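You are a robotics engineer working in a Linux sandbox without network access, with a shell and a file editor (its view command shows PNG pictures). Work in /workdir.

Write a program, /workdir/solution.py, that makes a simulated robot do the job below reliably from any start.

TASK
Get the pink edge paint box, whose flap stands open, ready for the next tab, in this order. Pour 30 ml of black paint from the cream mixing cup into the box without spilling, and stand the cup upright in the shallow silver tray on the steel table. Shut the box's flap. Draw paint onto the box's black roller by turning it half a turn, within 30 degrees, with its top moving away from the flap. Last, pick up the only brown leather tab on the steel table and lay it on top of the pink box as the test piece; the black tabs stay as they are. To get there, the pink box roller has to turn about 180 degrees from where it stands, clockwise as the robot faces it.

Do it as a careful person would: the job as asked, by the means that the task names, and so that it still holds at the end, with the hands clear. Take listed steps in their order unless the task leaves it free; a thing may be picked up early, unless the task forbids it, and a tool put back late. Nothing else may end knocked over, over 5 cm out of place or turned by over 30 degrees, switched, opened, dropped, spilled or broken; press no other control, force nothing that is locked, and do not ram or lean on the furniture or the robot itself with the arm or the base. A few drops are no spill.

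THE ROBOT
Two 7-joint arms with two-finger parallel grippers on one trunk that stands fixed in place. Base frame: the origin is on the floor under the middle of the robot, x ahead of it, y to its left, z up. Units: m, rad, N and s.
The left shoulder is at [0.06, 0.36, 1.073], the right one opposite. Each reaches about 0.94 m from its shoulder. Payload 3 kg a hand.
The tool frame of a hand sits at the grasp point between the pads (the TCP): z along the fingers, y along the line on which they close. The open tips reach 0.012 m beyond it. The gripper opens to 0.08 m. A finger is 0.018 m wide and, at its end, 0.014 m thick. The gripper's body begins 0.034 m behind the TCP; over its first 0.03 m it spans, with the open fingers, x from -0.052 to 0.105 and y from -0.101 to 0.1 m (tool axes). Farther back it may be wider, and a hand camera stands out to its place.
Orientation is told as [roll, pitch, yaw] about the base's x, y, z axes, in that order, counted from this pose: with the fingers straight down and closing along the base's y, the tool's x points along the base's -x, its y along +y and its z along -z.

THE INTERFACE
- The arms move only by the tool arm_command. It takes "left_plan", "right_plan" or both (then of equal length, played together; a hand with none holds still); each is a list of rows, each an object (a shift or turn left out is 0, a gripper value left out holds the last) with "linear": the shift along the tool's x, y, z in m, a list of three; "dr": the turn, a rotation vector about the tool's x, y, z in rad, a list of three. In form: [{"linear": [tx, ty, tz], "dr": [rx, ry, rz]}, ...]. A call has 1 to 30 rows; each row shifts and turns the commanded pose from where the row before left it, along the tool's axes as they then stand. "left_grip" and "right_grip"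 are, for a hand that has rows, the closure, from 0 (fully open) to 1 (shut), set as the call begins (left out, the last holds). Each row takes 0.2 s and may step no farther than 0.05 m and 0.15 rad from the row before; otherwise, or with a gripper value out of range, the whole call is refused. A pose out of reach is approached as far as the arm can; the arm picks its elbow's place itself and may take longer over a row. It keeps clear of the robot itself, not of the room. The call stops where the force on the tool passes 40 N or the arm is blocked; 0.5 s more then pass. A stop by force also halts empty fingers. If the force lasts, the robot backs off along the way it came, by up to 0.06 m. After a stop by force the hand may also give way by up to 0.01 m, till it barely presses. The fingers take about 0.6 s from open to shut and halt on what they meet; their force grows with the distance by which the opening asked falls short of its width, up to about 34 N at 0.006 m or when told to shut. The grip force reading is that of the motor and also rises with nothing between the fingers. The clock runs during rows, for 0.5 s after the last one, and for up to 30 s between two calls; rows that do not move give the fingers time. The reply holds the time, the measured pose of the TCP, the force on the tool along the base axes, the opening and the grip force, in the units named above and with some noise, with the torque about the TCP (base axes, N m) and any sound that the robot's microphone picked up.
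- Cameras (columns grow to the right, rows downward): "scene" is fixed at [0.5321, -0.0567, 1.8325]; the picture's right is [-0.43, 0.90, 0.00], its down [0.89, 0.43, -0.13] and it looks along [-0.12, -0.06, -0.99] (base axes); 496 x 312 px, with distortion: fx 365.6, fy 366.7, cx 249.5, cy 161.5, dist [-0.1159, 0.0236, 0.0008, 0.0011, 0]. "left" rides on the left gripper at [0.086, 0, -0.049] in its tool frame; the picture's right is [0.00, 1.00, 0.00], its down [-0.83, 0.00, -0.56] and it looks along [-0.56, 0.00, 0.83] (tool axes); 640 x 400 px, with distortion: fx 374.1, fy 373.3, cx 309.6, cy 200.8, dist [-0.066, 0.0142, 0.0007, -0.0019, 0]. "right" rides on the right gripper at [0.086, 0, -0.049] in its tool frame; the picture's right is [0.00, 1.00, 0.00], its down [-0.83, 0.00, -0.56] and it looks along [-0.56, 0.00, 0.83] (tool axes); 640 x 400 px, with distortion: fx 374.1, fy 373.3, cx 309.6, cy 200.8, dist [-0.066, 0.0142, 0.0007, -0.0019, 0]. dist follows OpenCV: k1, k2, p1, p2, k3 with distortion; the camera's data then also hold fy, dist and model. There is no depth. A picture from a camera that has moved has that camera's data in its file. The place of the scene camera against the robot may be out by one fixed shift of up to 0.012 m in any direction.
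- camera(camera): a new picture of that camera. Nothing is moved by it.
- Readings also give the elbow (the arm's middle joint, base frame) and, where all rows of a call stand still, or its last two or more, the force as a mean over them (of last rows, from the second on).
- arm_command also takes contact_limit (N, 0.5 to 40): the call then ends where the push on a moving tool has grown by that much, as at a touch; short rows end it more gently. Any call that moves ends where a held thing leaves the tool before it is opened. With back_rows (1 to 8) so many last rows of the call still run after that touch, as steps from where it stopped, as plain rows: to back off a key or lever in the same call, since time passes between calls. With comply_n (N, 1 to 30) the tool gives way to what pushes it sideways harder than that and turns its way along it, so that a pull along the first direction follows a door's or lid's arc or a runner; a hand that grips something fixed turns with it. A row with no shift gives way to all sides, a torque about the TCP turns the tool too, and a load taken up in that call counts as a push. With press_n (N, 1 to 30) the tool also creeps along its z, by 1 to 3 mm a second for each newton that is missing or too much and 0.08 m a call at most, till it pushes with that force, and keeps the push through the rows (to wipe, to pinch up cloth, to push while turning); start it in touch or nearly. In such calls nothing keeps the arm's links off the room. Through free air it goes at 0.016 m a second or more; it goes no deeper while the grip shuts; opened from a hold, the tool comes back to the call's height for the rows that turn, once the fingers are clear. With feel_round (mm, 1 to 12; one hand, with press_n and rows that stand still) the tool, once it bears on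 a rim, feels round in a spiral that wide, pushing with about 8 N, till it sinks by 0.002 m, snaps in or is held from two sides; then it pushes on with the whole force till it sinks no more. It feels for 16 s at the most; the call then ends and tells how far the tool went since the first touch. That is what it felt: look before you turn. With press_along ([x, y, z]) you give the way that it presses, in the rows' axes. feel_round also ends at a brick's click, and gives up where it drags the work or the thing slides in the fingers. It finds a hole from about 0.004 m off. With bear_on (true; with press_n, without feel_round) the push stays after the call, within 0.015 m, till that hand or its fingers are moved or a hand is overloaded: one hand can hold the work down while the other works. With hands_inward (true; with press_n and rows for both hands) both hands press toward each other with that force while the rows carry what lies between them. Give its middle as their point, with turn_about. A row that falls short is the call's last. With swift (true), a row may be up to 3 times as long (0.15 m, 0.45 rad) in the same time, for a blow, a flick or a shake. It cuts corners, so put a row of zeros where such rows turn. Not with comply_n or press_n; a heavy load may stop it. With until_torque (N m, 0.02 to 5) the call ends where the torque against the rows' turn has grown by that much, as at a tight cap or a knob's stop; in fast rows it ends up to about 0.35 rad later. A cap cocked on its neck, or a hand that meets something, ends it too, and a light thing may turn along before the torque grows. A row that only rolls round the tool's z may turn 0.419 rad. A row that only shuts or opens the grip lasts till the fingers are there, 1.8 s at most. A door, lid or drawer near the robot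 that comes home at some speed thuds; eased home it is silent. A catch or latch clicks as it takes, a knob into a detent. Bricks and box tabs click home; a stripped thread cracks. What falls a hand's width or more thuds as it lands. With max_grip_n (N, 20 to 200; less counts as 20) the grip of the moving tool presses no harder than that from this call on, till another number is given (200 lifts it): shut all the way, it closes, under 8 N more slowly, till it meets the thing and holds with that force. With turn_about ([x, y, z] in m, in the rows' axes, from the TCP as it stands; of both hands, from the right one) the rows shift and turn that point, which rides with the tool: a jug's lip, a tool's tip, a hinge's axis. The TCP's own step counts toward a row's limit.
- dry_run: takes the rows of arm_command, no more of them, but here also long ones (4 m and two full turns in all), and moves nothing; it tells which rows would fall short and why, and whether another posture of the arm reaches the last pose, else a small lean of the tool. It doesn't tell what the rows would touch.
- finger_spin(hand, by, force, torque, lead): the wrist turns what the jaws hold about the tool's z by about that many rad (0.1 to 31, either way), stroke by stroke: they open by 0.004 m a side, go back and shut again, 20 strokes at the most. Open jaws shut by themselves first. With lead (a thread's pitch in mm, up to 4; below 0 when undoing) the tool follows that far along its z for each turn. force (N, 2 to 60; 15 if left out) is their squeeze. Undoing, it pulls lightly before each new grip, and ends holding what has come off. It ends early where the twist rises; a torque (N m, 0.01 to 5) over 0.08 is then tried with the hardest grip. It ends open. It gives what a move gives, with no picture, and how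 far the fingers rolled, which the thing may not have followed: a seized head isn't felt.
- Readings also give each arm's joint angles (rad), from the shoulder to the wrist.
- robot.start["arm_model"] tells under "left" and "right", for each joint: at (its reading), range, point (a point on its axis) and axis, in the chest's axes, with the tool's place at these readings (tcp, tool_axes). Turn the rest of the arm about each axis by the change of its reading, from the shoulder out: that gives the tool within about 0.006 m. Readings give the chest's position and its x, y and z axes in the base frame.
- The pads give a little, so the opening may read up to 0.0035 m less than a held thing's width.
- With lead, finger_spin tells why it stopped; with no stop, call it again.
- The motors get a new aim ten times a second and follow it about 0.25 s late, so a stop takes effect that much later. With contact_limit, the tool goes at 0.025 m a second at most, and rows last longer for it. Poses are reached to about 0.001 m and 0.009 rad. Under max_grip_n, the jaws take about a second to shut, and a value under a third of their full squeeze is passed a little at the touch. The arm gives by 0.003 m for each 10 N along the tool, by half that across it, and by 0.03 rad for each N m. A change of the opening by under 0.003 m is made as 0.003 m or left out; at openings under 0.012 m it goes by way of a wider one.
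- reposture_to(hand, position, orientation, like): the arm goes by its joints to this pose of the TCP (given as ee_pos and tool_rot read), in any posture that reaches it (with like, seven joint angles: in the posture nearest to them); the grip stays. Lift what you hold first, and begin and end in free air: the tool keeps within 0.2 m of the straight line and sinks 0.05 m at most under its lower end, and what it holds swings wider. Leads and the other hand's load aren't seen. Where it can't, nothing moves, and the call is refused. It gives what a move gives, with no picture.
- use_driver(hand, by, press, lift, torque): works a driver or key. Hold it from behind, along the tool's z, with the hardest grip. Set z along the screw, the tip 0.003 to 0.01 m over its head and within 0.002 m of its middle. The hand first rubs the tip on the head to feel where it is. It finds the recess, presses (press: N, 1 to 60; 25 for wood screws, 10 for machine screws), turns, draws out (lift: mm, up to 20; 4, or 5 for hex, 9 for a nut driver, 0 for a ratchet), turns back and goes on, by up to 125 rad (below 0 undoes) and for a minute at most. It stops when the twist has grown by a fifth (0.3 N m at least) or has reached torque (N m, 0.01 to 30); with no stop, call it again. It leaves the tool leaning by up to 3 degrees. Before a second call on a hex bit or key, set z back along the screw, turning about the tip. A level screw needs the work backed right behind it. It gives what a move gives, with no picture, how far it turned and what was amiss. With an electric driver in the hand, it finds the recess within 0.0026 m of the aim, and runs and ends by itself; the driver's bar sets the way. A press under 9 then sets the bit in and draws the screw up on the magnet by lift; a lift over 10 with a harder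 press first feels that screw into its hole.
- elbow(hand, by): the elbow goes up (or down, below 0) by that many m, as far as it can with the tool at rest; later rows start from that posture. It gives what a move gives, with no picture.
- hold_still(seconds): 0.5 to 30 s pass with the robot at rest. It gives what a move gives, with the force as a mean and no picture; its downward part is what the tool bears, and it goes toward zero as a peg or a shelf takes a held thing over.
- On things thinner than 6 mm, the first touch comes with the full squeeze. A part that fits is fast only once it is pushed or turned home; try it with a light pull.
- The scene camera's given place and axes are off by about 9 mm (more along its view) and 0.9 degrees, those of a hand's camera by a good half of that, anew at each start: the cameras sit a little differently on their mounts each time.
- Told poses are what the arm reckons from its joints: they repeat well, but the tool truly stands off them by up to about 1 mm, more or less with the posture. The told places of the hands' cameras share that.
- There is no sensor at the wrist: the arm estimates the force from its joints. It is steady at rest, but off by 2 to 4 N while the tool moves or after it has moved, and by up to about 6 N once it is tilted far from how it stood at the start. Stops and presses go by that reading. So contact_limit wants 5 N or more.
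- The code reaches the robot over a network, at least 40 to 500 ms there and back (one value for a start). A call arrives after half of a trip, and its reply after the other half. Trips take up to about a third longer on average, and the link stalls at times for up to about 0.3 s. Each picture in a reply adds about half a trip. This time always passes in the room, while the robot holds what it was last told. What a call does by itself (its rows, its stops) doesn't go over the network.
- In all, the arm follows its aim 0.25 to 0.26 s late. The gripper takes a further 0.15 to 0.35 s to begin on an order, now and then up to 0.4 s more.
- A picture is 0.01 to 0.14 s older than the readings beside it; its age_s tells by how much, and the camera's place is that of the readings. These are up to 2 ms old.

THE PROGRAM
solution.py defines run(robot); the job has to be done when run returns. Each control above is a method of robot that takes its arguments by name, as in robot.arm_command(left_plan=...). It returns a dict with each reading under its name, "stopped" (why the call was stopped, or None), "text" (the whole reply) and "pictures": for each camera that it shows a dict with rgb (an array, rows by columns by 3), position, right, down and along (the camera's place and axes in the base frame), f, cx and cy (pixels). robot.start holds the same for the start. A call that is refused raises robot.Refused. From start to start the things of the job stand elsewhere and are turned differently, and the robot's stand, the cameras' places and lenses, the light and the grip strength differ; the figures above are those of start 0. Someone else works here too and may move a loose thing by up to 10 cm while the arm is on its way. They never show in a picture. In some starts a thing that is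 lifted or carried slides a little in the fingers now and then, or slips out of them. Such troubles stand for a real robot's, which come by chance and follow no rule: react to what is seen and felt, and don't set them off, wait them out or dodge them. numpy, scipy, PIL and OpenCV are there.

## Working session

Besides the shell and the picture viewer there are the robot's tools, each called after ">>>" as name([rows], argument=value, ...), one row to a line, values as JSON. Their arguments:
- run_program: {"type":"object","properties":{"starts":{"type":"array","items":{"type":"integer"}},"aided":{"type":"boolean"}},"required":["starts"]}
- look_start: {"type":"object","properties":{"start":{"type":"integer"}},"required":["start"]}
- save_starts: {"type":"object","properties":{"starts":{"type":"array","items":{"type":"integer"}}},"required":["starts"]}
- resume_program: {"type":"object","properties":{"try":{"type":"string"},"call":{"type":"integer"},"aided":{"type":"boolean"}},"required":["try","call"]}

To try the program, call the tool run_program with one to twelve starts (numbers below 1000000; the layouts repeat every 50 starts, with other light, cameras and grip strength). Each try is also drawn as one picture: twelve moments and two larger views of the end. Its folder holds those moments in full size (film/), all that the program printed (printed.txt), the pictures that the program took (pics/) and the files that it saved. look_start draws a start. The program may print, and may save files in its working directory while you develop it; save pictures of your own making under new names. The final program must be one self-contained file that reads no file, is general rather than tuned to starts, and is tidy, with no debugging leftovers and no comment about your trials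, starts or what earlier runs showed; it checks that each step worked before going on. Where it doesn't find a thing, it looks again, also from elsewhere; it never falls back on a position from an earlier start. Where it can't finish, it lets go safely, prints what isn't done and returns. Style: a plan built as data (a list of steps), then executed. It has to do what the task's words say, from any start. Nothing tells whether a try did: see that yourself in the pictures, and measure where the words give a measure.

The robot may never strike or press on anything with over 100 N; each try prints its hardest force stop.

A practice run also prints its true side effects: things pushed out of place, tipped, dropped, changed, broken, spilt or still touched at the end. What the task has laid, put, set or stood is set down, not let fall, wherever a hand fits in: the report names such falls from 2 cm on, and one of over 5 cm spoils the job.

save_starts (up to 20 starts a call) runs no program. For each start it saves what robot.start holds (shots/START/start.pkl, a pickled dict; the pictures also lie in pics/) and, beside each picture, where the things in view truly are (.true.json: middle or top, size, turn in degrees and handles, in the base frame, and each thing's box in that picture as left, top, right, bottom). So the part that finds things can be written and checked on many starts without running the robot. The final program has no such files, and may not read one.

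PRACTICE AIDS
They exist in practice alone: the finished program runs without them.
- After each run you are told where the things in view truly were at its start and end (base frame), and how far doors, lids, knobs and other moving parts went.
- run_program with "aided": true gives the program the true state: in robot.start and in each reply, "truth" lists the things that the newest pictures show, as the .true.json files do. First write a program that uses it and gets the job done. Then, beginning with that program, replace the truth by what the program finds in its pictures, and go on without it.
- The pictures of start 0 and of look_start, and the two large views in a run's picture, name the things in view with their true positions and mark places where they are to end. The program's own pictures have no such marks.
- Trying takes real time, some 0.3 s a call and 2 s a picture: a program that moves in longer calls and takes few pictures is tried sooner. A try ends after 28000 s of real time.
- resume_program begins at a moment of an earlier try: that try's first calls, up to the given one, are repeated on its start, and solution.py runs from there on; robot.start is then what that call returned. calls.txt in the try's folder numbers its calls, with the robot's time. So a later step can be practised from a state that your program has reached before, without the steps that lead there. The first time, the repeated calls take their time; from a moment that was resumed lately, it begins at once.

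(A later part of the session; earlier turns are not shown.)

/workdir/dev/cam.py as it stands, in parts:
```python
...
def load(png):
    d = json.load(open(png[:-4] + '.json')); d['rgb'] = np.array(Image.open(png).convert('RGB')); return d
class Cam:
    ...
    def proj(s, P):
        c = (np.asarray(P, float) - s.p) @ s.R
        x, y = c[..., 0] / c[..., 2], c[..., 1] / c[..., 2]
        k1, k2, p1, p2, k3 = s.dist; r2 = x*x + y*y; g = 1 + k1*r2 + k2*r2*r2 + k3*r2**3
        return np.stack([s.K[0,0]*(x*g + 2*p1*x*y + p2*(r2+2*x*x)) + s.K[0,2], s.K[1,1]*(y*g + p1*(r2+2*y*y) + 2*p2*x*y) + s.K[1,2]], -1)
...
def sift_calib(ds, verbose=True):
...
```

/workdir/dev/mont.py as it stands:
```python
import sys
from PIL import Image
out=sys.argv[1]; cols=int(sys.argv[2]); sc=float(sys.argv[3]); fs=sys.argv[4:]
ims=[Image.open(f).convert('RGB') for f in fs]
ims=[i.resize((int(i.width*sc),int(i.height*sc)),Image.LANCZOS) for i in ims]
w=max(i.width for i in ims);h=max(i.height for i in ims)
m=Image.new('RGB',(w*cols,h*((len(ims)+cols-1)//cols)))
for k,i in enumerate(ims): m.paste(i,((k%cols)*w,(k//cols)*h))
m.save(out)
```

View /workdir/tmp/m.png

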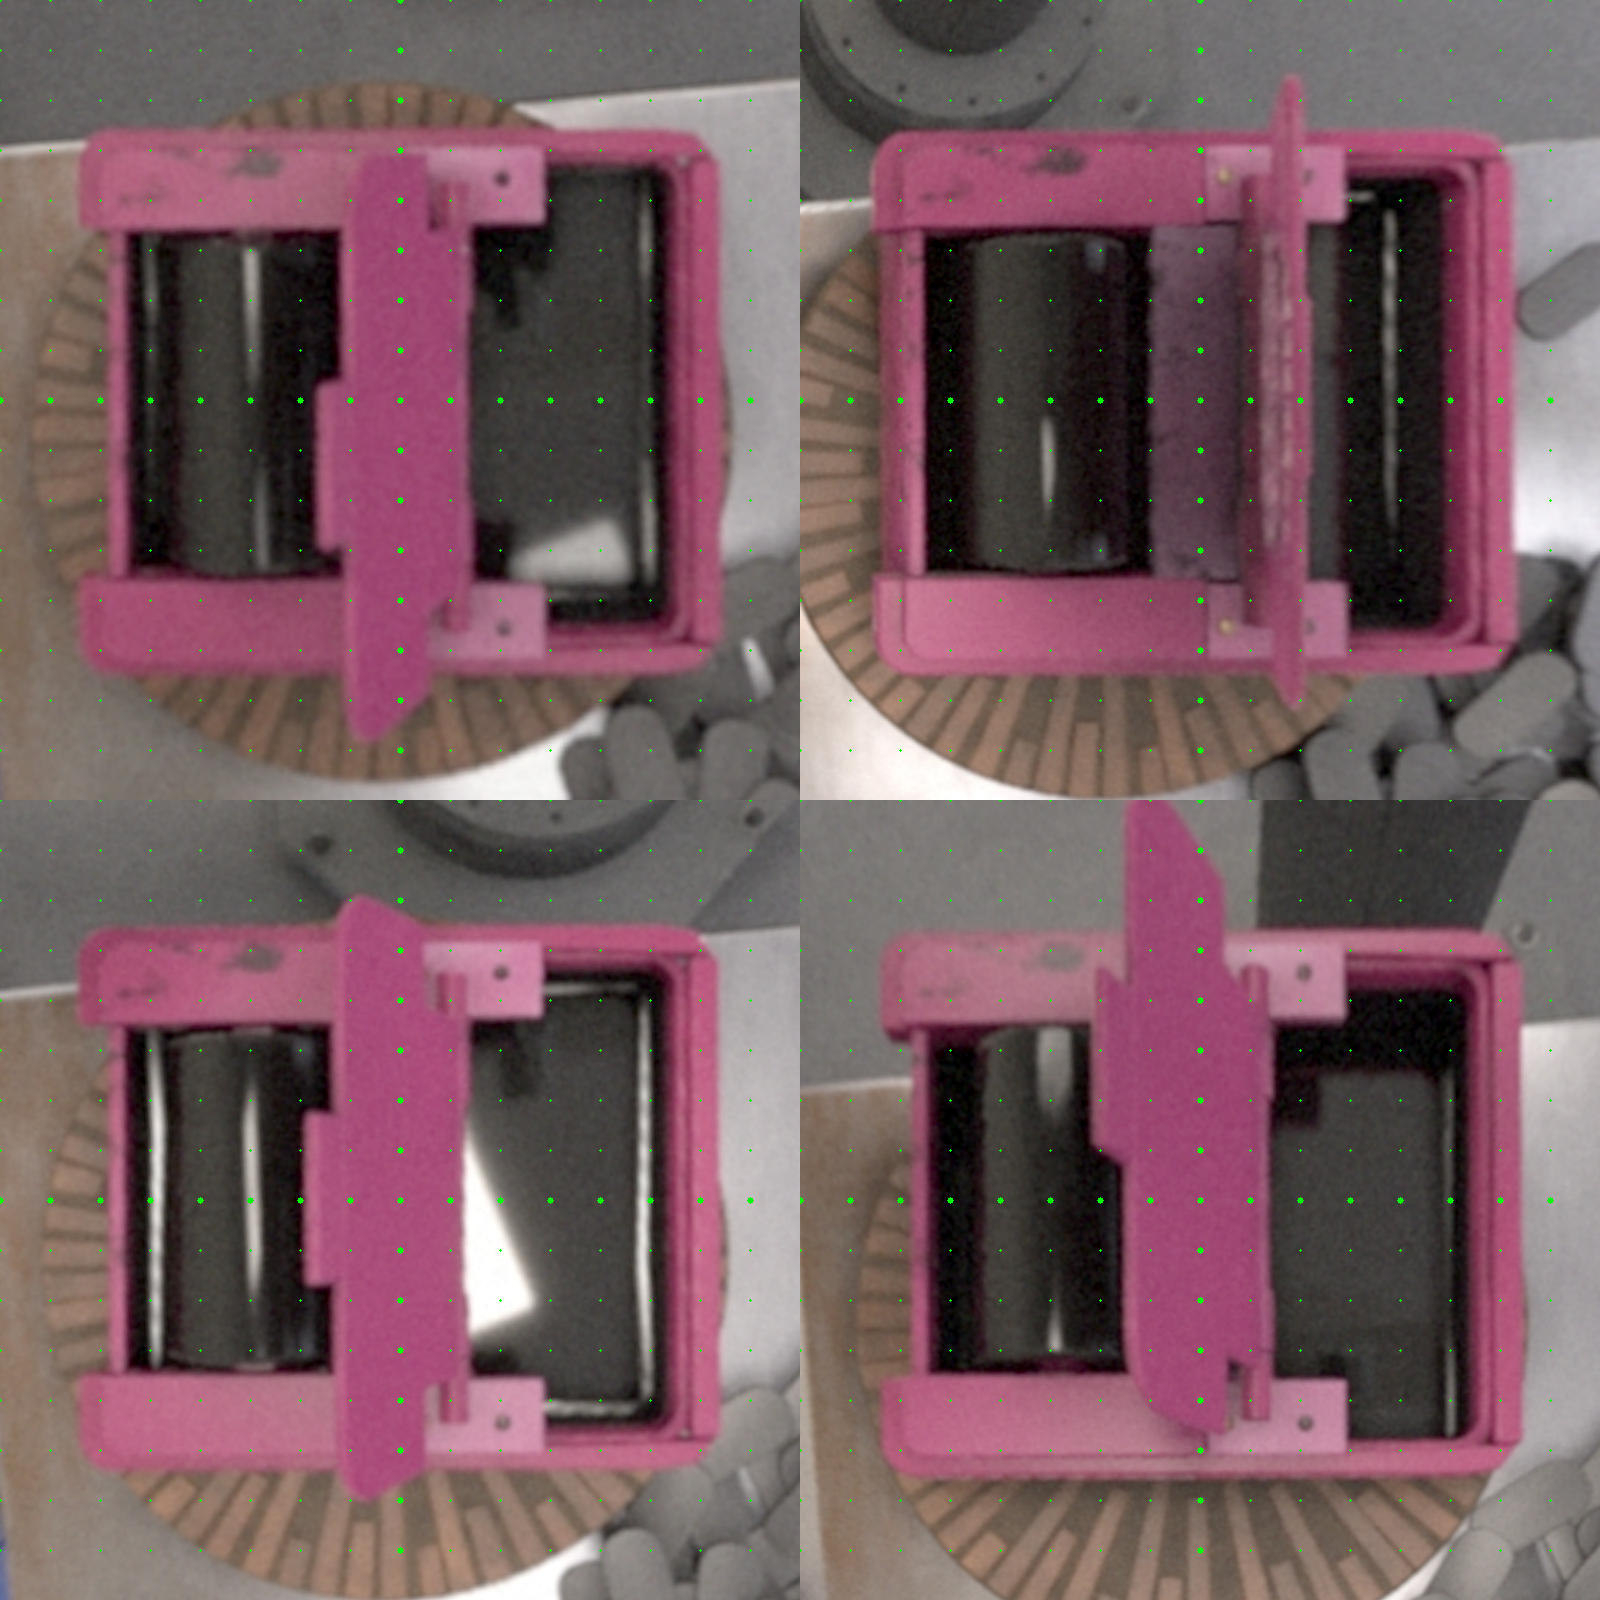

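```bash
cd /workdir; cat > dev/m2.py <<'EOF'
import sys; sys.path.insert(0,'dev')
from cam import *
from scipy.ndimage import map_coordinates, gaussian_filter
fs=sorted(glob.glob('runs/006_start0/pics/*right.png'))[1:-1]
ds=[load(f) for f in fs]
e=sift_calib(ds[9:])
t=np.linspace(0,2*np.pi,90,endpoint=False)
def circ(r,z,c=(0.584,-0.207)): return np.c_[c[0]+r*np.cos(t),c[1]+r*np.sin(t),np.full(len(t),z)]
out=[]
for k in (9,10,11,12):
    C=Cam(ds[k],e); c=C.proj([0.584,-0.207,0.815]); x0,y0=int(c[0]-100),int(c[1]-100); S=4
    im=cv2.resize(C.rgb[y0:y0+200,x0:x0+200],None,fx=S,fy=S,interpolation=cv2.INTER_CUBIC)
    for r,z,col in [(0.035,0.84,(255,0,0)),(0.028,0.75,(0,255,0)),(0.029,0.779,(0,255,255))]:
        for p in C.proj(circ(r,z)): cv2.circle(im,tuple(np.round((p-[x0,y0]+0.5)*S-0.5).astype(int)),1,col,-1)
    out.append(im)
Image.fromarray(np.vstack([np.hstack(out[:2]),np.hstack(out[2:])])).save('tmp/m.png')
EOF
python3 dev/m2.py
```

```text
matches 1055 inl 784 med 0.3586297644739006 e [-0.0001  0.0005  0.0017 -0.0013 -0.     -0.0013]
```

View /workdir/tmp/m.png

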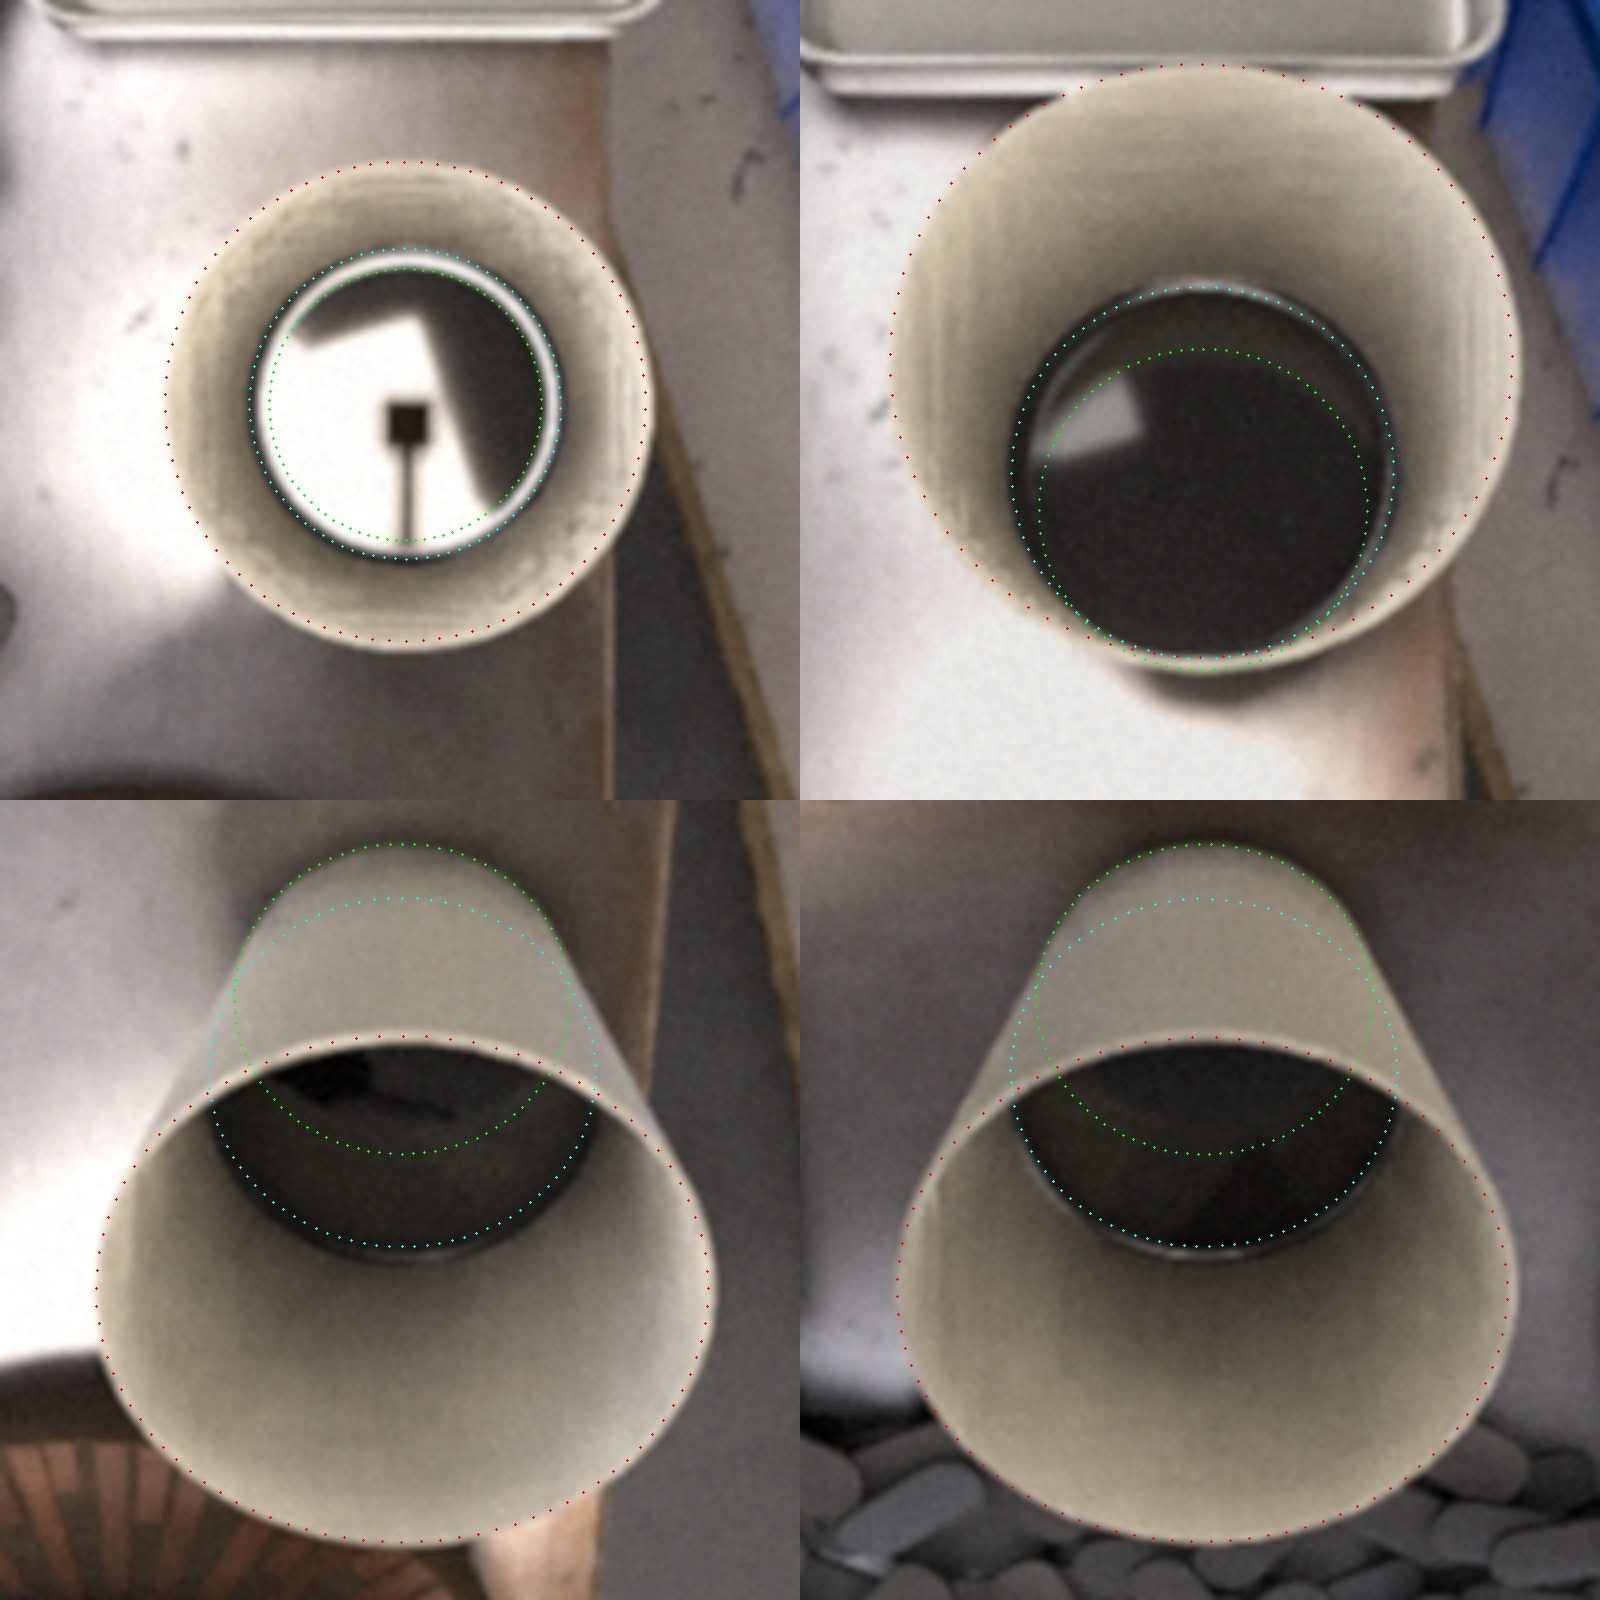

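```bash
cd /workdir; cat > dev/base.py <<'EOF'
import math, time, json, pickle
import numpy as np
import cv2
from scipy.spatial.transform import Rotation as Rot
np.set_printoptions(suppress=True, linewidth=200)
R0 = np.diag([-1.0, 1.0, -1.0])
rad = math.radians
Z = np.array([0, 0, 1.0])

def rpy_to_R(rpy):
    return Rot.from_euler('xyz', rpy).as_matrix() @ R0

def R_to_rpy(R):
    return Rot.from_matrix(R @ R0.T).as_euler('xyz')

def rotv(v):
    return Rot.from_rotvec(np.asarray(v, float)).as_matrix()

def unit(v):
    v = np.asarray(v, float)
    return v / np.linalg.norm(v)

def hand(az, lean=0.0):
    """camera toward azimuth az (deg); fingers lean toward the camera side by lean (deg)"""
    return rotv(Z * rad(az - 180)) @ R0 @ rotv([0, rad(lean), 0])

class Bot:
    def __init__(s, robot):
        s.r = robot
        s.last = robot.start
        s.cmd = {h: s.pose(h) for h in ('left', 'right')}
        s.track = False
    def pose(s, h):
        return np.array(s.last[h + '_ee_pos']), rpy_to_R(s.last[h + '_tool_rot'])
    def rows(s, p0, R0_, p1, R1, step=0.04, turn=0.13):
        rv = Rot.from_matrix(R0_.T @ R1).as_rotvec()
        n = max(1, math.ceil(np.linalg.norm(p1 - p0) / step), math.ceil(np.linalg.norm(rv) / turn))
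        out = []
        R = R0_
        for i in range(n):
            out.append({'linear': (R.T @ (p1 - p0) / n).tolist(), 'dr': (rv / n).tolist()})
            R = R @ rotv(rv / n)
        return out
    def move(s, h, p, R=None, **kw):
        return s.path(h, [(p, s.cmd[h][1] if R is None else R)], **kw)
    def path(s, h, poses, grip=None, step=0.04, turn=0.13, quiet=False, **kw):
        p0, Ra = s.cmd[h] if s.track else s.pose(h)
        rows = []
        for p, R in poses:
            p = np.array(p, float)
            rows += s.rows(p0, Ra, p, R, step, turn); p0, Ra = p, R
        s.cmd[h] = (p, R)
        while rows:
            a = {h + '_plan': rows[:30]}
            if grip is not None: a[h + '_grip'] = grip
            s.last = s.r.arm_command(**a, **kw)
            rows = rows[30:]
            if s.last['stopped']:
                print('stopped', s.last['stopped']); s.cmd[h] = s.pose(h); break
        p1, R1 = s.pose(h)
        if not quiet: print(h[0], 't', s.last['time'], p1.round(4), 'err', (1000*(p1 - p)).round(1), np.degrees(Rot.from_matrix(R.T @ R1).as_rotvec()).round(2), 'F', s.last[h + '_contact_force'], 'op', s.last[h+'_opening'], s.last[h+'_gripper_force'], 'q', np.round(s.last[h + '_joint angles'],2))
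        return s.last
    def view(s, h, tgt, d, az, lean):
        R = hand(az, lean)
        cam = np.array(tgt) - d * (R @ np.array([-0.5623, 0, 0.827]))
        return cam - R @ np.array([0.086, 0, -0.049]), R
    def truth(s, name, d=None):
        t = (d or s.last)['truth']
        return [x for x in t if x['name'] == name]
EOF
cat dev/base.py > solution.py; cat >> solution.py <<'EOF'

def run(robot):
    b = Bot(robot)
    cup = np.array(b.truth('mixing cup')[0]['centre']); box = np.array(b.truth('edge paint box')[0]['centre'])
    b.move('left', [0.45, 0.35, 1.1])
    b.track = True
    P = np.array([0.55, -0.25, 1.05])
    b.move('right', P, hand(180))
    for i in range(3):
        b.move('right', P + [0.05, 0.03, -0.02], hand(200, 10))
        b.move('right', P, hand(180))
    for i in range(3): b.move('right', P, hand(180))
    print('small steps')
    for i in range(6): b.move('right', P + [0, 0, -0.0005 * (i + 1)], hand(180, 0.2 * (i + 1)))
    b.path('right', [(P, hand(270)), (P, hand(350))])
    al = 35; h = 0.013
    R = hand(-10, al)
    G = np.array([cup[0], cup[1], 0.84 - h]) - 0.002 * R[:, 2]
    b.move('right', G + [0, 0, 0.08], R)
    robot.camera(camera='right')
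    b.move('right', G, R, step=0.015, contact_limit=8)
    robot.camera(camera='right')
    b.move('right', G, R, grip=1, max_grip_n=20)
    print(b.last['text'])
    b.move('right', G + [0, 0, 0.10], R, step=0.01)
    r = robot.camera(camera='right'); print(b.truth('mixing cup', r))
    r = robot.hold_still(seconds=2); print(r['text'])
    p, Rl = b.view('left', G + [0, 0, 0.08], 0.3, 90, -45)
    b.path('left', [(p + [0, 0.05, 0.05], hand(90)), (p, Rl)])
    robot.camera(camera='left')
EOF
```

```text
(no output)
```

>>> run_program(starts=[0], aided=true)

```text
start 0: the program ran to its end; ended at 46 s after 28 calls; force stops 0; side effects: waste cup is still touched; picture: runs/007_start0/film.png
truly, at the start (base frame, m): mixing cup middle [0.584, -0.207, 0.795], turned 48.0 degrees; edge paint box middle [0.41, -0.144, 0.788], turned -95.0 degrees; drying tray middle [0.75, -0.195, 0.758], turned 0.0 degrees; pink paint box flap middle [0.41, -0.145, 0.838], turned to 115.0 degrees (shut 0.0, open 115.0); pink box roller middle [0.408, -0.174, 0.794], turned to 0.0 degrees (shut 0.0, open 360.0); leather tab middle [0.622, 0.09, 0.758], turned -68.0 degrees; leather tab middle [0.595, 0.08, 0.758], turned -39.0 degrees; leather tab middle [0.611, 0.09, 0.756], turned 33.0 degrees; leather tab middle [0.569, 0.092, 0.758], turned 1.0 degrees; leather tab middle [0.689, 0.126, 0.758], turned -51.0 degrees; leather tab middle [0.672, 0.112, 0.756], turned -4.0 degrees; leather tab middle [0.644, 0.098, 0.754], turned 14.0 degrees; leather tab middle [0.677, 0.121, 0.755], turned 25.0 degrees; leather tab middle [0.612, 0.094, 0.752], turned 7.0 degrees; leather tab middle [0.576, 0.096, 0.753], turned 3.0 degrees; leather tab middle [0.566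, 0.082, 0.756], turned -33.0 degrees
truly, at the end (base frame, m): mixing cup middle [0.583, -0.205, 0.889], turned 46.0 degrees; edge paint box middle [0.41, -0.144, 0.788], turned -95.0 degrees; drying tray middle [0.75, -0.195, 0.758], turned 0.0 degrees; pink paint box flap middle [0.41, -0.145, 0.838], turned to 115.0 degrees (shut 0.0, open 115.0); pink box roller middle [0.408, -0.174, 0.794], turned to 0.0 degrees (shut 0.0, open 360.0); leather tab middle [0.392, 0.368, 0.751], turned 106.0 degrees; leather tab middle [0.641, -0.107, 0.764], turned 36.0 degrees; leather tab middle [0.642, -0.113, 0.76], turned 22.0 degrees; leather tab middle [0.61, -0.107, 0.754], turned 63.0 degrees; leather tab middle [0.589, -0.105, 0.751], turned -28.0 degrees; leather tab middle [0.643, -0.108, 0.759], turned -10.0 degrees; leather tab middle [0.62, -0.106, 0.752], turned 8.0 degrees; leather tab middle [0.649, -0.111, 0.756], turned 21.0 degrees; leather tab middle [0.665, -0.115, 0.761], turned -21.0 degrees; leather tab middle [0.572, -0.093, 0.754], turned 49.0 degrees; leather tab middle [0.543, -0.097, 0.754], turned -25.0 degrees
truly, parts that move: pink paint box flap turns from 0 (shut) to 115 (open) degrees: 115 at the start, 115 to 115 on the way, 115 at the end; pink box roller turns from 0 (shut) to 360 (open) degrees: 0 at the start, 0 to 0 on the way, 0 at the end
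24 0.1 ] F [0.2, -1.6, 1.8] op 0.0802 0.1 q [ 0.31  0.19 -0.11  2.37 -1.54  0.2  -1.27]
r t 32.4 [ 0.584  -0.2063  0.8289] err [1.1 0.5 0.3] [-0.1   0.01  0.14] F [-0.6, -1.8, 2.7] op 0.0802 0.0 q [ 0.34  0.41 -0.12  2.24 -1.93  0.2  -0.84]
r t 34.5 [ 0.5839 -0.2062  0.829 ] err [1.  0.6 0.4] [0.01 0.01 0.14] F [-0.8, -1.9, 2.5] op 0.068 17.8 q [ 0.34  0.41 -0.12  2.24 -1.93  0.2  -0.83]
time: 34.5
left_ee_pos: [0.45, 0.3498, 1.1]
left_tool_rot: [0.0, 0.0, -0.002]
left_contact_force: [-1.1, -1.3, 0.5]
left_mean force: [-1.11, -1.3, 0.42]
left_ft_torque: [0.18, -0.16, 0.08]
left_opening: 0.0802
left_gripper_force: 0.1
left_joint angles: [0.11, -0.51, -0.073, 2.503, -0.04, 1.148, 0.061]
left_elbow: [-0.0212, 0.3751, 1.3888]
right_ee_pos: [0.5839, -0.2062, 0.829]
right_tool_rot: [-0.002, 0.611, 2.964]
right_contact_force: [-0.8, -1.9, 2.5]
right_mean force: [-0.74, -1.85, 2.44]
right_ft_torque: [0.36, 0.1, 0.27]
right_opening: 0.068
right_gripper_force: 17.8
right_joint angles: [0.342, 0.407, -0.122, 2.244, -1.934, 0.201, -0.834]
right_elbow: [0.252, -0.3021, 1.331]
right joints allow a turn about the tool's z of: [2.967, -4.014]
chest position: [0.0001, 0.0001, 1.0731]
chest axes: [[1.0, 0.0, 0.0], [0.0, 1.0, 0.0], [0.0, 0.0, 1.0]]
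r t 37.2 [ 0.5832 -0.2069  0.9286] err [ 0.3 -0.1 -0. ] [-0.1  -0.11  0.14] F [-0.7, -1.7, -0.7] op 0.068 19.5 q [ 0.35  0.14 -0.14  2.4  -1.4   0.2  -1.41]
[{'name': 'mixing cup', 'centre': [0.583, -0.205, 0.889], 'size': [0.072, 0.07, 0.09], 'yaw': 46.0, 'tilt': 2, 'foot_top_z': [0.842, 0.936]}]
time: 40.3
left_ee_pos: [0.45, 0.3498, 1.1]
left_tool_rot: [0.0, 0.0, -0.002]
left_contact_force: [-0.7, -1.1, -0.2]
left_mean force: [-0.72, -1.04, -0.17]
left_ft_torque: [0.15, -0.14, 0.09]
left_opening: 0.0802
left_gripper_force: 0.0
left_joint angles: [0.11, -0.51, -0.073, 2.503, -0.04, 1.148, 0.061]
left_elbow: [-0.0212, 0.3751, 1.3888]
right_ee_pos: [0.5833, -0.2068, 0.9284]
right_tool_rot: [0.0, 0.609, 2.965]
right_contact_force: [-0.5, -1.6, -0.6]
right_mean force: [-0.67, -1.6, -0.63]
right_ft_torque: [0.26, 0.04, 0.11]
right_opening: 0.068
right_gripper_force: 19.6
right_joint angles: [0.347, 0.14, -0.138, 2.396, -1.401, 0.204, -1.41]
right_elbow: [0.181, -0.328, 1.3751]
chest position: [0.0001, 0.0001, 1.0731]
chest axes: [[1.0, 0.0, 0.0], [0.0, 1.0, 0.0], [0.0, 0.0, 1.0]]
l t 45.1 [ 0.5841 -0.0079  0.9915] err [ 1.2 -0.4  0.5] [-0.07 -0.09  0.05] F [-1.9, 0.4, -0.1] op 0.0802 0.0 q [ 0.2   0.28  0.32  2.05  1.05  0.69 -1.87]
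```

```bash
cd /workdir; d=$(ls -d runs/* | tail -1); grep -v '^left\|^chest\|^right_[ejt]' $d/printed.txt | cut -c1-220;  python3 dev/mont.py tmp/m.png 2 1.0 $(ls $d/pics/*.png | tail -n +4); tail -8 $d/calls.txt
```

```text
l t 2.1 [0.4495 0.3496 1.0995] err [-0.5 -0.4 -0.5] [ 0.11 -0.11  0.  ] F [0.5, -1.0, 1.3] op 0.0802 0.1 q [ 0.11 -0.52 -0.08  2.51 -0.04  1.14  0.06]
r t 3.6 [ 0.5505 -0.2497  1.0497] err [ 0.5  0.3 -0.3] [0.11 0.   0.11] F [-1.2, -1.6, 1.4] op 0.0802 0.1 q [ 0.11 -0.11  0.11  2.26  0.01  1.    0.21]
r t 5.0 [ 0.6005 -0.2199  1.0306] err [0.5 0.1 0.6] [ 0.16  0.2  -0.28] F [-2.7, -1.2, 1.3] op 0.0802 0.0 q [ 0.13  0.17  0.13  1.92 -0.04  1.23 -0.07]
r t 6.3 [ 0.5506 -0.2502  1.0499] err [ 0.6 -0.2 -0.1] [-0.11 -0.34  0.34] F [-1.3, 1.4, 0.0] op 0.0802 0.1 q [ 0.11 -0.11  0.11  2.26  0.02  0.99  0.21]
r t 7.8 [ 0.6009 -0.2193  1.0294] err [ 0.9  0.7 -0.6] [0.11 0.03 0.  ] F [-0.8, -0.7, 0.6] op 0.0802 0.1 q [ 0.14  0.17  0.13  1.93 -0.04  1.22 -0.06]
r t 9.2 [ 0.5511 -0.2503  1.05  ] err [ 1.1 -0.3  0. ] [ 0.   -0.11  0.4 ] F [0.9, 0.0, -0.5] op 0.0802 0.0 q [ 0.11 -0.11  0.11  2.26  0.01  1.    0.22]
r t 10.5 [ 0.6003 -0.2198  1.0307] err [0.3 0.2 0.7] [-0.24  0.08 -0.28] F [-1.4, -1.1, 1.1] op 0.0802 0.0 q [ 0.14  0.17  0.13  1.93 -0.04  1.22 -0.08]
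r t 11.8 [ 0.5504 -0.2506  1.0502] err [ 0.4 -0.6  0.2] [ 0.   -0.34  0.23] F [-1.1, 0.4, -0.7] op 0.0802 0.1 q [ 0.12 -0.12  0.1   2.26  0.01  0.99  0.21]
r t 12.8 [ 0.5504 -0.2503  1.0502] err [ 0.4 -0.3  0.2] [ 0.   -0.17  0.  ] F [-1.7, -0.8, 0.5] op 0.0802 0.1 q [ 0.12 -0.11  0.1   2.26  0.01  0.99  0.21]
r t 13.7 [ 0.5504 -0.2504  1.0502] err [ 0.4 -0.4  0.2] [ 0.   -0.17  0.  ] F [-1.6, -0.8, 0.4] op 0.0802 0.0 q [ 0.12 -0.11  0.1   2.26  0.01  0.99  0.21]
r t 14.7 [ 0.5504 -0.2503  1.0502] err [ 0.4 -0.3  0.2] [ 0.   -0.17  0.  ] F [-1.8, -0.7, 0.4] op 0.0802 0.0 q [ 0.12 -0.11  0.1   2.26  0.01  0.99  0.21]
small steps
r t 15.7 [ 0.5504 -0.2503  1.0502] err [ 0.4 -0.3  0.7] [ 0.   -0.37  0.  ] F [-1.4, -0.7, 0.4] op 0.0802 0.0 q [ 0.12 -0.11  0.1   2.26  0.01  0.99  0.21]
r t 16.6 [ 0.5502 -0.2503  1.0493] err [ 0.2 -0.3  0.3] [ 0.29 -0.06  0.  ] F [-0.3, 0.5, 0.6] op 0.0802 0.1 q [ 0.12 -0.11  0.1   2.25  0.01  1.    0.21]
r t 17.6 [ 0.5504 -0.2501  1.0483] err [ 0.4 -0.1 -0.2] [-0.23 -0.08 -0.  ] F [-2.1, -1.4, 0.9] op 0.0802 0.1 q [ 0.12 -0.1   0.1   2.25  0.02  1.    0.21]
r t 18.5 [ 0.5503 -0.25    1.0482] err [0.3 0.  0.2] [0.   0.17 0.  ] F [-3.4, -1.9, 0.1] op 0.0802 0.0 q [ 0.12 -0.1   0.1   2.24  0.02  1.01  0.21]
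r t 19.4 [ 0.5503 -0.2498  1.0474] err [ 0.3  0.2 -0.1] [ 0.   -0.08  0.  ] F [-3.2, -0.7, 0.3] op 0.0802 0.0 q [ 0.12 -0.1   0.1   2.24  0.02  1.01  0.21]
r t 20.4 [ 0.5503 -0.2498  1.0472] err [0.3 0.2 0.2] [ 0.   -0.28  0.  ] F [-2.6, -1.5, 0.4] op 0.0802 0.2 q [ 0.12 -0.1   0.1   2.24  0.02  1.01  0.21]
r t 26.2 [ 0.5504 -0.2502  1.0502] err [ 0.4 -0.2  0.2] [-0.11 -0.11 -0.23] F [-1.8, -1.3, -1.0] op 0.0802 0.0 q [ 0.25 -0.11 -0.03  2.25 -0.    1.   -2.74]
r t 28.1 [ 0.5836 -0.2071  0.909 ] err [ 0.7 -0.3  0.4] [0.05 0.24 0.1 ] F [0.2, -1.6, 1.8] op 0.0802 0.1 q [ 0.31  0.19 -0.11  2.37 -1.54  0.2  -1.27]
r t 32.4 [ 0.584  -0.2063  0.8289] err [1.1 0.5 0.3] [-0.1   0.01  0.14] F [-0.6, -1.8, 2.7] op 0.0802 0.0 q [ 0.34  0.41 -0.12  2.24 -1.93  0.2  -0.84]
r t 34.5 [ 0.5839 -0.2062  0.829 ] err [1.  0.6 0.4] [0.01 0.01 0.14] F [-0.8, -1.9, 2.5] op 0.068 17.8 q [ 0.34  0.41 -0.12  2.24 -1.93  0.2  -0.83]
time: 34.5
right_contact_force: [-0.8, -1.9, 2.5]
right_mean force: [-0.74, -1.85, 2.44]
right_ft_torque: [0.36, 0.1, 0.27]
right_opening: 0.068
right_gripper_force: 17.8
right joints allow a turn about the tool's z of: [2.967, -4.014]
r t 37.2 [ 0.5832 -0.2069  0.9286] err [ 0.3 -0.1 -0. ] [-0.1  -0.11  0.14] F [-0.7, -1.7, -0.7] op 0.068 19.5 q [ 0.35  0.14 -0.14  2.4  -1.4   0.2  -1.41]
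[{'name': 'mixing cup', 'centre': [0.583, -0.205, 0.889], 'size': [0.072, 0.07, 0.09], 'yaw': 46.0, 'tilt': 2, 'foot_top_z': [0.842, 0.936]}]
time: 40.3
right_contact_force: [-0.5, -1.6, -0.6]
right_mean force: [-0.67, -1.6, -0.63]
right_ft_torque: [0.26, 0.04, 0.11]
right_opening: 0.068
right_gripper_force: 19.6
l t 45.1 [ 0.5841 -0.0079  0.9915] err [ 1.2 -0.4  0.5] [-0.07 -0.09  0.05] F [-1.9, 0.4, -0.1] op 0.0802 0.0 q [ 0.2   0.28  0.32  2.05  1.05  0.69 -1.87]
21 32.4 s arm_command
22 32.6 s camera
23 34.5 s arm_command
24 37.2 s arm_command
25 37.5 s camera
26 40.3 s hold_still
27 45.1 s arm_command
28 45.3 s camera
```

View /workdir/tmp/m.png

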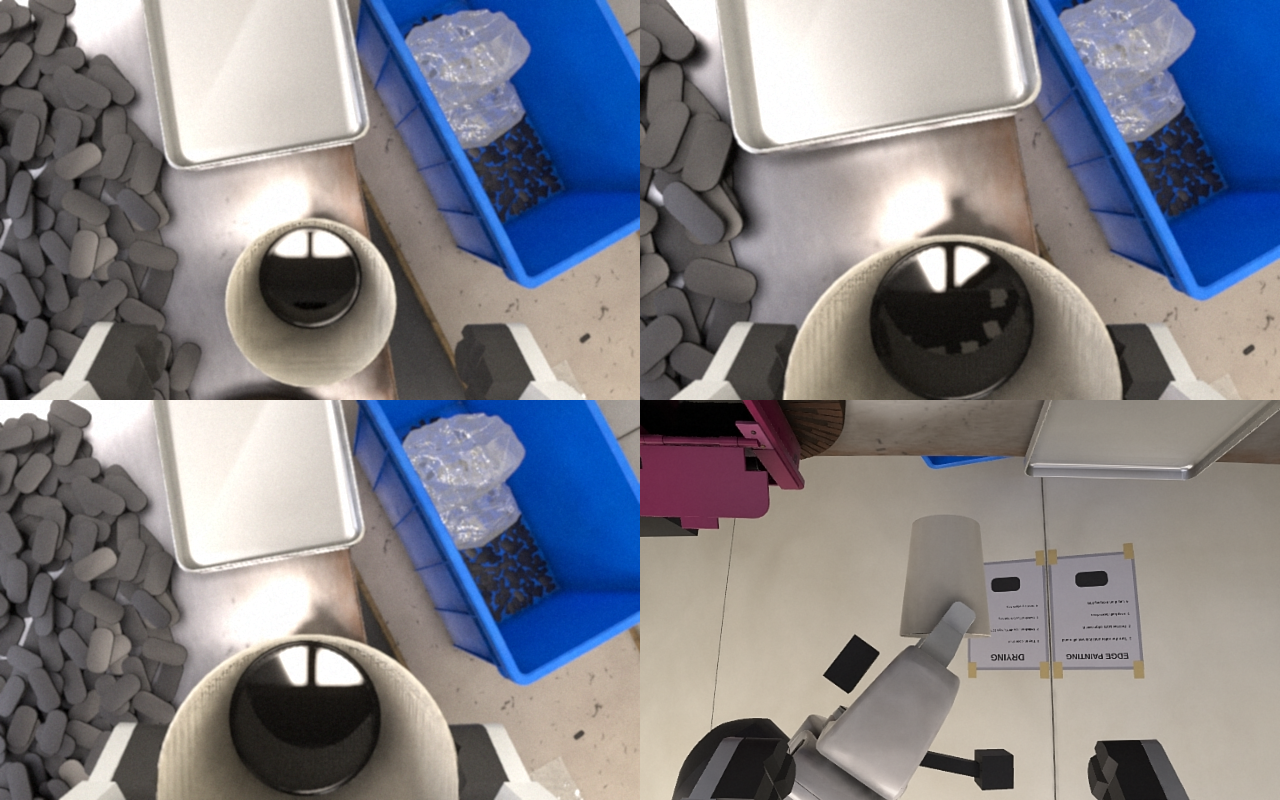

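```bash
cd /workdir; cat >> dev/base.py <<'EOF'
    def show(s, *names):
        for n in names:
            for t in s.truth(n): print('     ', n, {k: v for k, v in t.items() if k in ('centre', 'tilt', 'yaw', 'now')})
EOF
cat dev/base.py > solution.py; cat >> solution.py <<'EOF'

def run(robot):
    b = Bot(robot); b.track = True
    cup = np.array([0.584, -0.207, 0.795]); box = np.array([0.41, -0.144, 0.788])
    al = 35; h = 0.013
    R = hand(-10, al)
    G = np.array([cup[0], cup[1], 0.84 - h]) - 0.002 * R[:, 2]
    b.cmd['right'] = (G, R)
    b.show('mixing cup')
    b.move('right', G, R, grip=1, max_grip_n=200); b.show('mixing cup')
    b.move('right', G, R); b.show('mixing cup')
    for z in (0.005, 0.02, 0.05, 0.1):
        b.move('right', G + [0, 0, z], R, step=0.01); b.show('mixing cup')
    robot.camera(camera='right')
    a = rad(-4.7); U = np.array([math.cos(a), math.sin(a), 0]); V = np.cross(Z, U)
    def pose(lip, th):
        Rc = rotv(V * rad(th))
        R = Rc @ hand(-4.7, al)
        return lip - Rc @ (0.036 * U + h * Z) - 0.002 * R[:, 2], R
    lip = np.array([box[0], box[1], 0.852]) + 0.036 * V - 0.012 * U
    p, Rl = b.view('left', lip + [-0.02, 0, 0], 0.25, 90, -25)
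    b.path('left', [(p + [0, 0.05, 0.05], hand(90)), (p, Rl)])
    b.path('right', [pose(lip + [0.05, 0, 0.12], 20), pose(lip + [0, 0, 0.06], 45)], step=0.02, turn=0.06); b.show('mixing cup')
    robot.camera(camera='right')
    b.path('right', [pose(lip + [0, 0, 0.015], 50), pose(lip, 58)], step=0.01, turn=0.04); b.show('mixing cup')
    robot.camera(camera='right'); robot.camera(camera='left')
    for th in (62, 66, 70):
        b.path('right', [pose(lip, th)], turn=0.012); b.show('mixing cup')
        robot.camera(camera='right'); robot.camera(camera='left')
    b.last = robot.hold_still(seconds=3); print(b.last['text'][-300:])
    robot.camera(camera='right'); robot.camera(camera='left')
    b.path('right', [pose(lip, 58), pose(lip + [0, 0, 0.015], 50), pose(lip + [0, 0, 0.06], 45), pose(lip + [0.05, 0, 0.12], 20), (G + [0, 0, 0.1], R)], step=0.02, turn=0.06); b.show('mixing cup')
    robot.camera(camera='right')
EOF
```

```text
(no output)
```

>>> resume_program(try="007_start0", call=22, aided=true)

```text
start 0: the program ran to its end; ended at 74 s after 27 calls; force stops 0; side effects: waste cup is still touched; picture: runs/008_start0/film.png
truly, at the start (base frame, m): mixing cup middle [0.584, -0.207, 0.795], turned 48.0 degrees; edge paint box middle [0.41, -0.144, 0.788], turned -95.0 degrees; drying tray middle [0.75, -0.195, 0.758], turned 0.0 degrees; pink paint box flap middle [0.41, -0.145, 0.838], turned to 115.0 degrees (shut 0.0, open 115.0); pink box roller middle [0.408, -0.174, 0.794], turned to 0.0 degrees (shut 0.0, open 360.0); leather tab middle [0.622, 0.09, 0.758], turned -68.0 degrees; leather tab middle [0.595, 0.08, 0.758], turned -39.0 degrees; leather tab middle [0.611, 0.09, 0.756], turned 33.0 degrees; leather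 tab middle [0.569, 0.092, 0.758], turned 1.0 degrees; leather tab middle [0.689, 0.126, 0.758], turned -51.0 degrees; leather tab middle [0.672, 0.112, 0.756], turned -4.0 degrees; leather tab middle [0.644, 0.098, 0.754], turned 14.0 degrees; leather tab middle [0.677, 0.121, 0.755], turned 25.0 degrees; leather tab middle [0.612, 0.094, 0.752], turned 7.0 degrees; leather tab middle [0.576, 0.096, 0.753], turned 3.0 degrees; leather tab middle [0.566, 0.082, 0.756], turned -33.0 degrees
truly, at the end (base frame, m): mixing cup middle [0.585, -0.206, 0.893], turned 44.0 degrees; edge paint box middle [0.41, -0.144, 0.788], turned -95.0 degrees; drying tray middle [0.75, -0.195, 0.758], turned 0.0 degrees; pink paint box flap middle [0.41, -0.145, 0.838], turned to 115.0 degrees (shut 0.0, open 115.0); pink box roller middle [0.408, -0.174, 0.794], turned to 0.0 degrees (shut 0.0, open 360.0); leather tab middle [0.392, 0.368, 0.751], turned 106.0 degrees; leather tab middle [0.641, -0.107, 0.764], turned 36.0 degrees; leather tab middle [0.642, -0.113, 0.76], turned 22.0 degrees; leather tab middle [0.61, -0.107, 0.754], turned 63.0 degrees; leather tab middle [0.534, -0.114, 0.753], turned -30.0 degrees; leather tab middle [0.589, -0.105, 0.751], turned -28.0 degrees; leather tab middle [0.643, -0.108, 0.759], turned -10.0 degrees; leather tab middle [0.62, -0.106, 0.752], turned 8.0 degrees; leather tab middle [0.649, -0.111, 0.756], turned 21.0 degrees; leather tab middle [0.665, -0.115, 0.761], turned -21.0 degrees; leather tab middle [0.572, -0.093, 0.754], turned 49.0 degrees
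truly, parts that move: pink paint box flap turns from 0 (shut) to 115 (open) degrees: 115 at the start, 115 to 115 on the way, 115 at the end; pink box roller turns from 0 (shut) to 360 (open) degrees: 0 at the start, 0 to 0 on the way, 0 at the end
0. ] [-0.12  0.01  0.  ] F [-1.4, -1.3, -1.5] op 0.0665 32.0 q [ 0.35  0.35 -0.14  2.28 -1.84  0.19 -0.94]
      mixing cup {'centre': [0.584, -0.206, 0.813], 'yaw': 47.0, 'tilt': 1}
r t 39.8 [ 0.584  -0.2066  0.8779] err [ 1.1  0.2 -0.7] [-0.05  0.01 -0.09] F [-2.1, -2.0, -0.6] op 0.0665 31.9 q [ 0.36  0.28 -0.15  2.32 -1.69  0.18 -1.1 ]
      mixing cup {'centre': [0.584, -0.206, 0.843], 'yaw': 47.0, 'tilt': 1}
r t 41.6 [ 0.5838 -0.2069  0.9285] err [ 0.9 -0.1 -0.1] [-0.12  0.12  0.  ] F [-0.4, -2.2, 0.3] op 0.0665 32.3 q [ 0.35  0.14 -0.14  2.4  -1.41  0.2  -1.41]
      mixing cup {'centre': [0.584, -0.206, 0.893], 'yaw': 47.0, 'tilt': 1}
l t 46.1 [0.3813 0.0087 0.9717] err [ 0.3 -0.3 -0.2] [-0.04 -0.21 -0.09] F [-2.1, 0.3, 0.9] op 0.0802 0.1 q [ 0.83 -0.15 -0.02  2.61  0.72  0.46 -1.37]
r t 50.6 [ 0.3756 -0.1042  0.9391] err [8.8 0.1 8.9] [ 4.6  -3.06  3.56] F [24.1, -9.3, 11.6] op 0.0661 30.4 q [ 0.76 -0.14 -0.14  2.6   0.26  0.83 -2.56]
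      mixing cup {'centre': [0.352, -0.097, 0.915], 'yaw': 55.0, 'tilt': 49}
r t 53.5 [ 0.3723 -0.104   0.8777] err [0.5 0.7 0.2] [ 0.08  0.2  -0.08] F [-2.4, -0.8, -0.1] op 0.0661 30.1 q [ 0.74  0.09 -0.13  2.49  0.33  0.9  -2.71]
      mixing cup {'centre': [0.344, -0.1, 0.858], 'yaw': 63.0, 'tilt': 58}
r t 56.2 [ 0.3737 -0.1046  0.8792] err [ 0.1  0.3 -0.3] [-0.18 -0.1  -0.12] F [-1.0, -0.4, -2.2] op 0.0661 29.9 q [ 0.72  0.12 -0.14  2.44  0.36  1.   -2.74]
      mixing cup {'centre': [0.344, -0.101, 0.861], 'yaw': 65.0, 'tilt': 62}
r t 58.9 [ 0.3756 -0.1045  0.8811] err [ 0.   0.5 -0.2] [-0.1   0.12 -0.17] F [-1.2, 0.0, -0.6] op 0.0661 29.6 q [ 0.7   0.16 -0.14  2.4   0.38  1.08 -2.77]
      mixing cup {'centre': [0.345, -0.101, 0.865], 'yaw': 67.0, 'tilt': 66}
r t 61.5 [ 0.3779 -0.1044  0.883 ] err [ 0.2  0.8 -0. ] [ 0.12 -0.01  0.17] F [-3.4, 0.1, -2.1] op 0.0661 29.9 q [ 0.68  0.19 -0.14  2.34  0.4   1.16 -2.79]
      mixing cup {'centre': [0.346, -0.1, 0.869], 'yaw': 69.0, 'tilt': 70}
right_ft_torque: [-0.12, -0.12, -0.11]
right_opening: 0.0661
right_gripper_force: 29.4
right_joint angles: [0.681, 0.19, -0.141, 2.344, 0.401, 1.159, -2.789]
right_elbow: [0.176, -0.2812, 1.3681]
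chest position: [0.0001, 0.0001, 1.0731]
chest axes: [[1.0, 0.0, 0.0], [0.0, 1.0, 0.0], [0.0, 0.0, 1.0]]
r t 73.6 [ 0.5831 -0.2068  0.9281] err [ 0.2  0.  -0.5] [-0.12  0.12  0.  ] F [-1.0, -1.1, -0.6] op 0.0661 30.1 q [ 0.36  0.14 -0.15  2.4  -1.41  0.2  -1.4 ]
      mixing cup {'centre': [0.585, -0.206, 0.893], 'yaw': 44.0, 'tilt': 2}
```

```bash
cd /workdir; d=$(ls -d runs/* | tail -1); echo $d; head -c 2200 $d/printed.txt; ls $d/pics/*.png | xargs -n1 basename | tr '\n' ' ';  python3 dev/mont.py tmp/m.png 3 0.9 $(ls $d/pics/*.png | tail -n 13)
```

```text
runs/008_start0
      mixing cup {'centre': [0.584, -0.207, 0.795], 'yaw': 48.0, 'tilt': 0}
r t 34.6 [ 0.5836 -0.206   0.8293] err [0.7 0.8 0.7] [-0.23  0.12  0.  ] F [-0.1, -1.7, 4.3] op 0.0669 32.0 q [ 0.35  0.4  -0.12  2.25 -1.93  0.2  -0.84]
      mixing cup {'centre': [0.584, -0.206, 0.795], 'yaw': 48.0, 'tilt': 0}
r t 35.5 [ 0.5836 -0.206   0.8293] err [0.7 0.8 0.7] [-0.23  0.12  0.  ] F [-0.3, -1.7, 4.3] op 0.0665 32.4 q [ 0.35  0.4  -0.12  2.25 -1.93  0.2  -0.84]
      mixing cup {'centre': [0.584, -0.206, 0.795], 'yaw': 48.0, 'tilt': 0}
r t 37.1 [ 0.5836 -0.2062  0.8334] err [ 0.7  0.6 -0.2] [-0.05  0.12 -0.09] F [-1.0, -2.4, -0.9] op 0.0669 32.0 q [ 0.35  0.39 -0.13  2.25 -1.92  0.2  -0.86]
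      mixing cup {'centre': [0.584, -0.206, 0.798], 'yaw': 47.0, 'tilt': 1}
r t 38.3 [ 0.5838 -0.2063  0.8486] err [ 0.9  0.5 -0. ] [-0.12  0.01  0.  ] F [-1.4, -1.3, -1.5] op 0.0665 32.0 q [ 0.35  0.35 -0.14  2.28 -1.84  0.19 -0.94]
      mixing cup {'centre': [0.584, -0.206, 0.813], 'yaw': 47.0, 'tilt': 1}
r t 39.8 [ 0.584  -0.2066  0.8779] err [ 1.1  0.2 -0.7] [-0.05  0.01 -0.09] F [-2.1, -2.0, -0.6] op 0.0665 31.9 q [ 0.36  0.28 -0.15  2.32 -1.69  0.18 -1.1 ]
      mixing cup {'centre': [0.584, -0.206, 0.843], 'yaw': 47.0, 'tilt': 1}
r t 41.6 [ 0.5838 -0.2069  0.9285] err [ 0.9 -0.1 -0.1] [-0.12  0.12  0.  ] F [-0.4, -2.2, 0.3] op 0.0665 32.3 q [ 0.35  0.14 -0.14  2.4  -1.41  0.2  -1.41]
      mixing cup {'centre': [0.584, -0.206, 0.893], 'yaw': 47.0, 'tilt': 1}
l t 46.1 [0.3813 0.0087 0.9717] err [ 0.3 -0.3 -0.2] [-0.04 -0.21 -0.09] F [-2.1, 0.3, 0.9] op 0.0802 0.1 q [ 0.83 -0.15 -0.02  2.61  0.72  0.46 -1.37]
r t 50.6 [ 0.3756 -0.1042  0.9391] err [8.8 0.1 8.9] [ 4.6  -3.06  3.56] F [24.1, -9.3, 11.6] op 0.0661 30.4 q [ 0.76 -0.14 -0.14  2.6   0.26  0.83 -2.56]
      mixing cup {'centre': [0.352, -0.097, 0.915], 'yaw': 55.0, 'tilt': 49}
r t 53.5 [ 0.3723 -0.104   0.8777] err [0.5 0.7 0.2] [ 0.08  0.2  -0.08] F [-2.4, -0.8, -0.1] op 0.0661 30.1 q [ 0.74  0.09 -0.13  2.49  0.33  0.9  -2.71]
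      mixing cup {'centre': [0.344, -0.1, 0.858], 'yaw': 63.0, 'tilt': 58}
r t 56.2 [ 0.3737 -0.1046  0.8792] err [ 0.1  0.3 -0.3] [-0.18 -0.1  -0.12] F [-1.0, -0.4, -2.2] op 0.0661 29.9 q [028_right.png 036_right.png 040_right.png 043_right.png 044_left.png 046_right.png 047_left.png 050_right.png 051_left.png 053_right.png 054_left.png 057_right.png 058_left.png 061_right.png 
```

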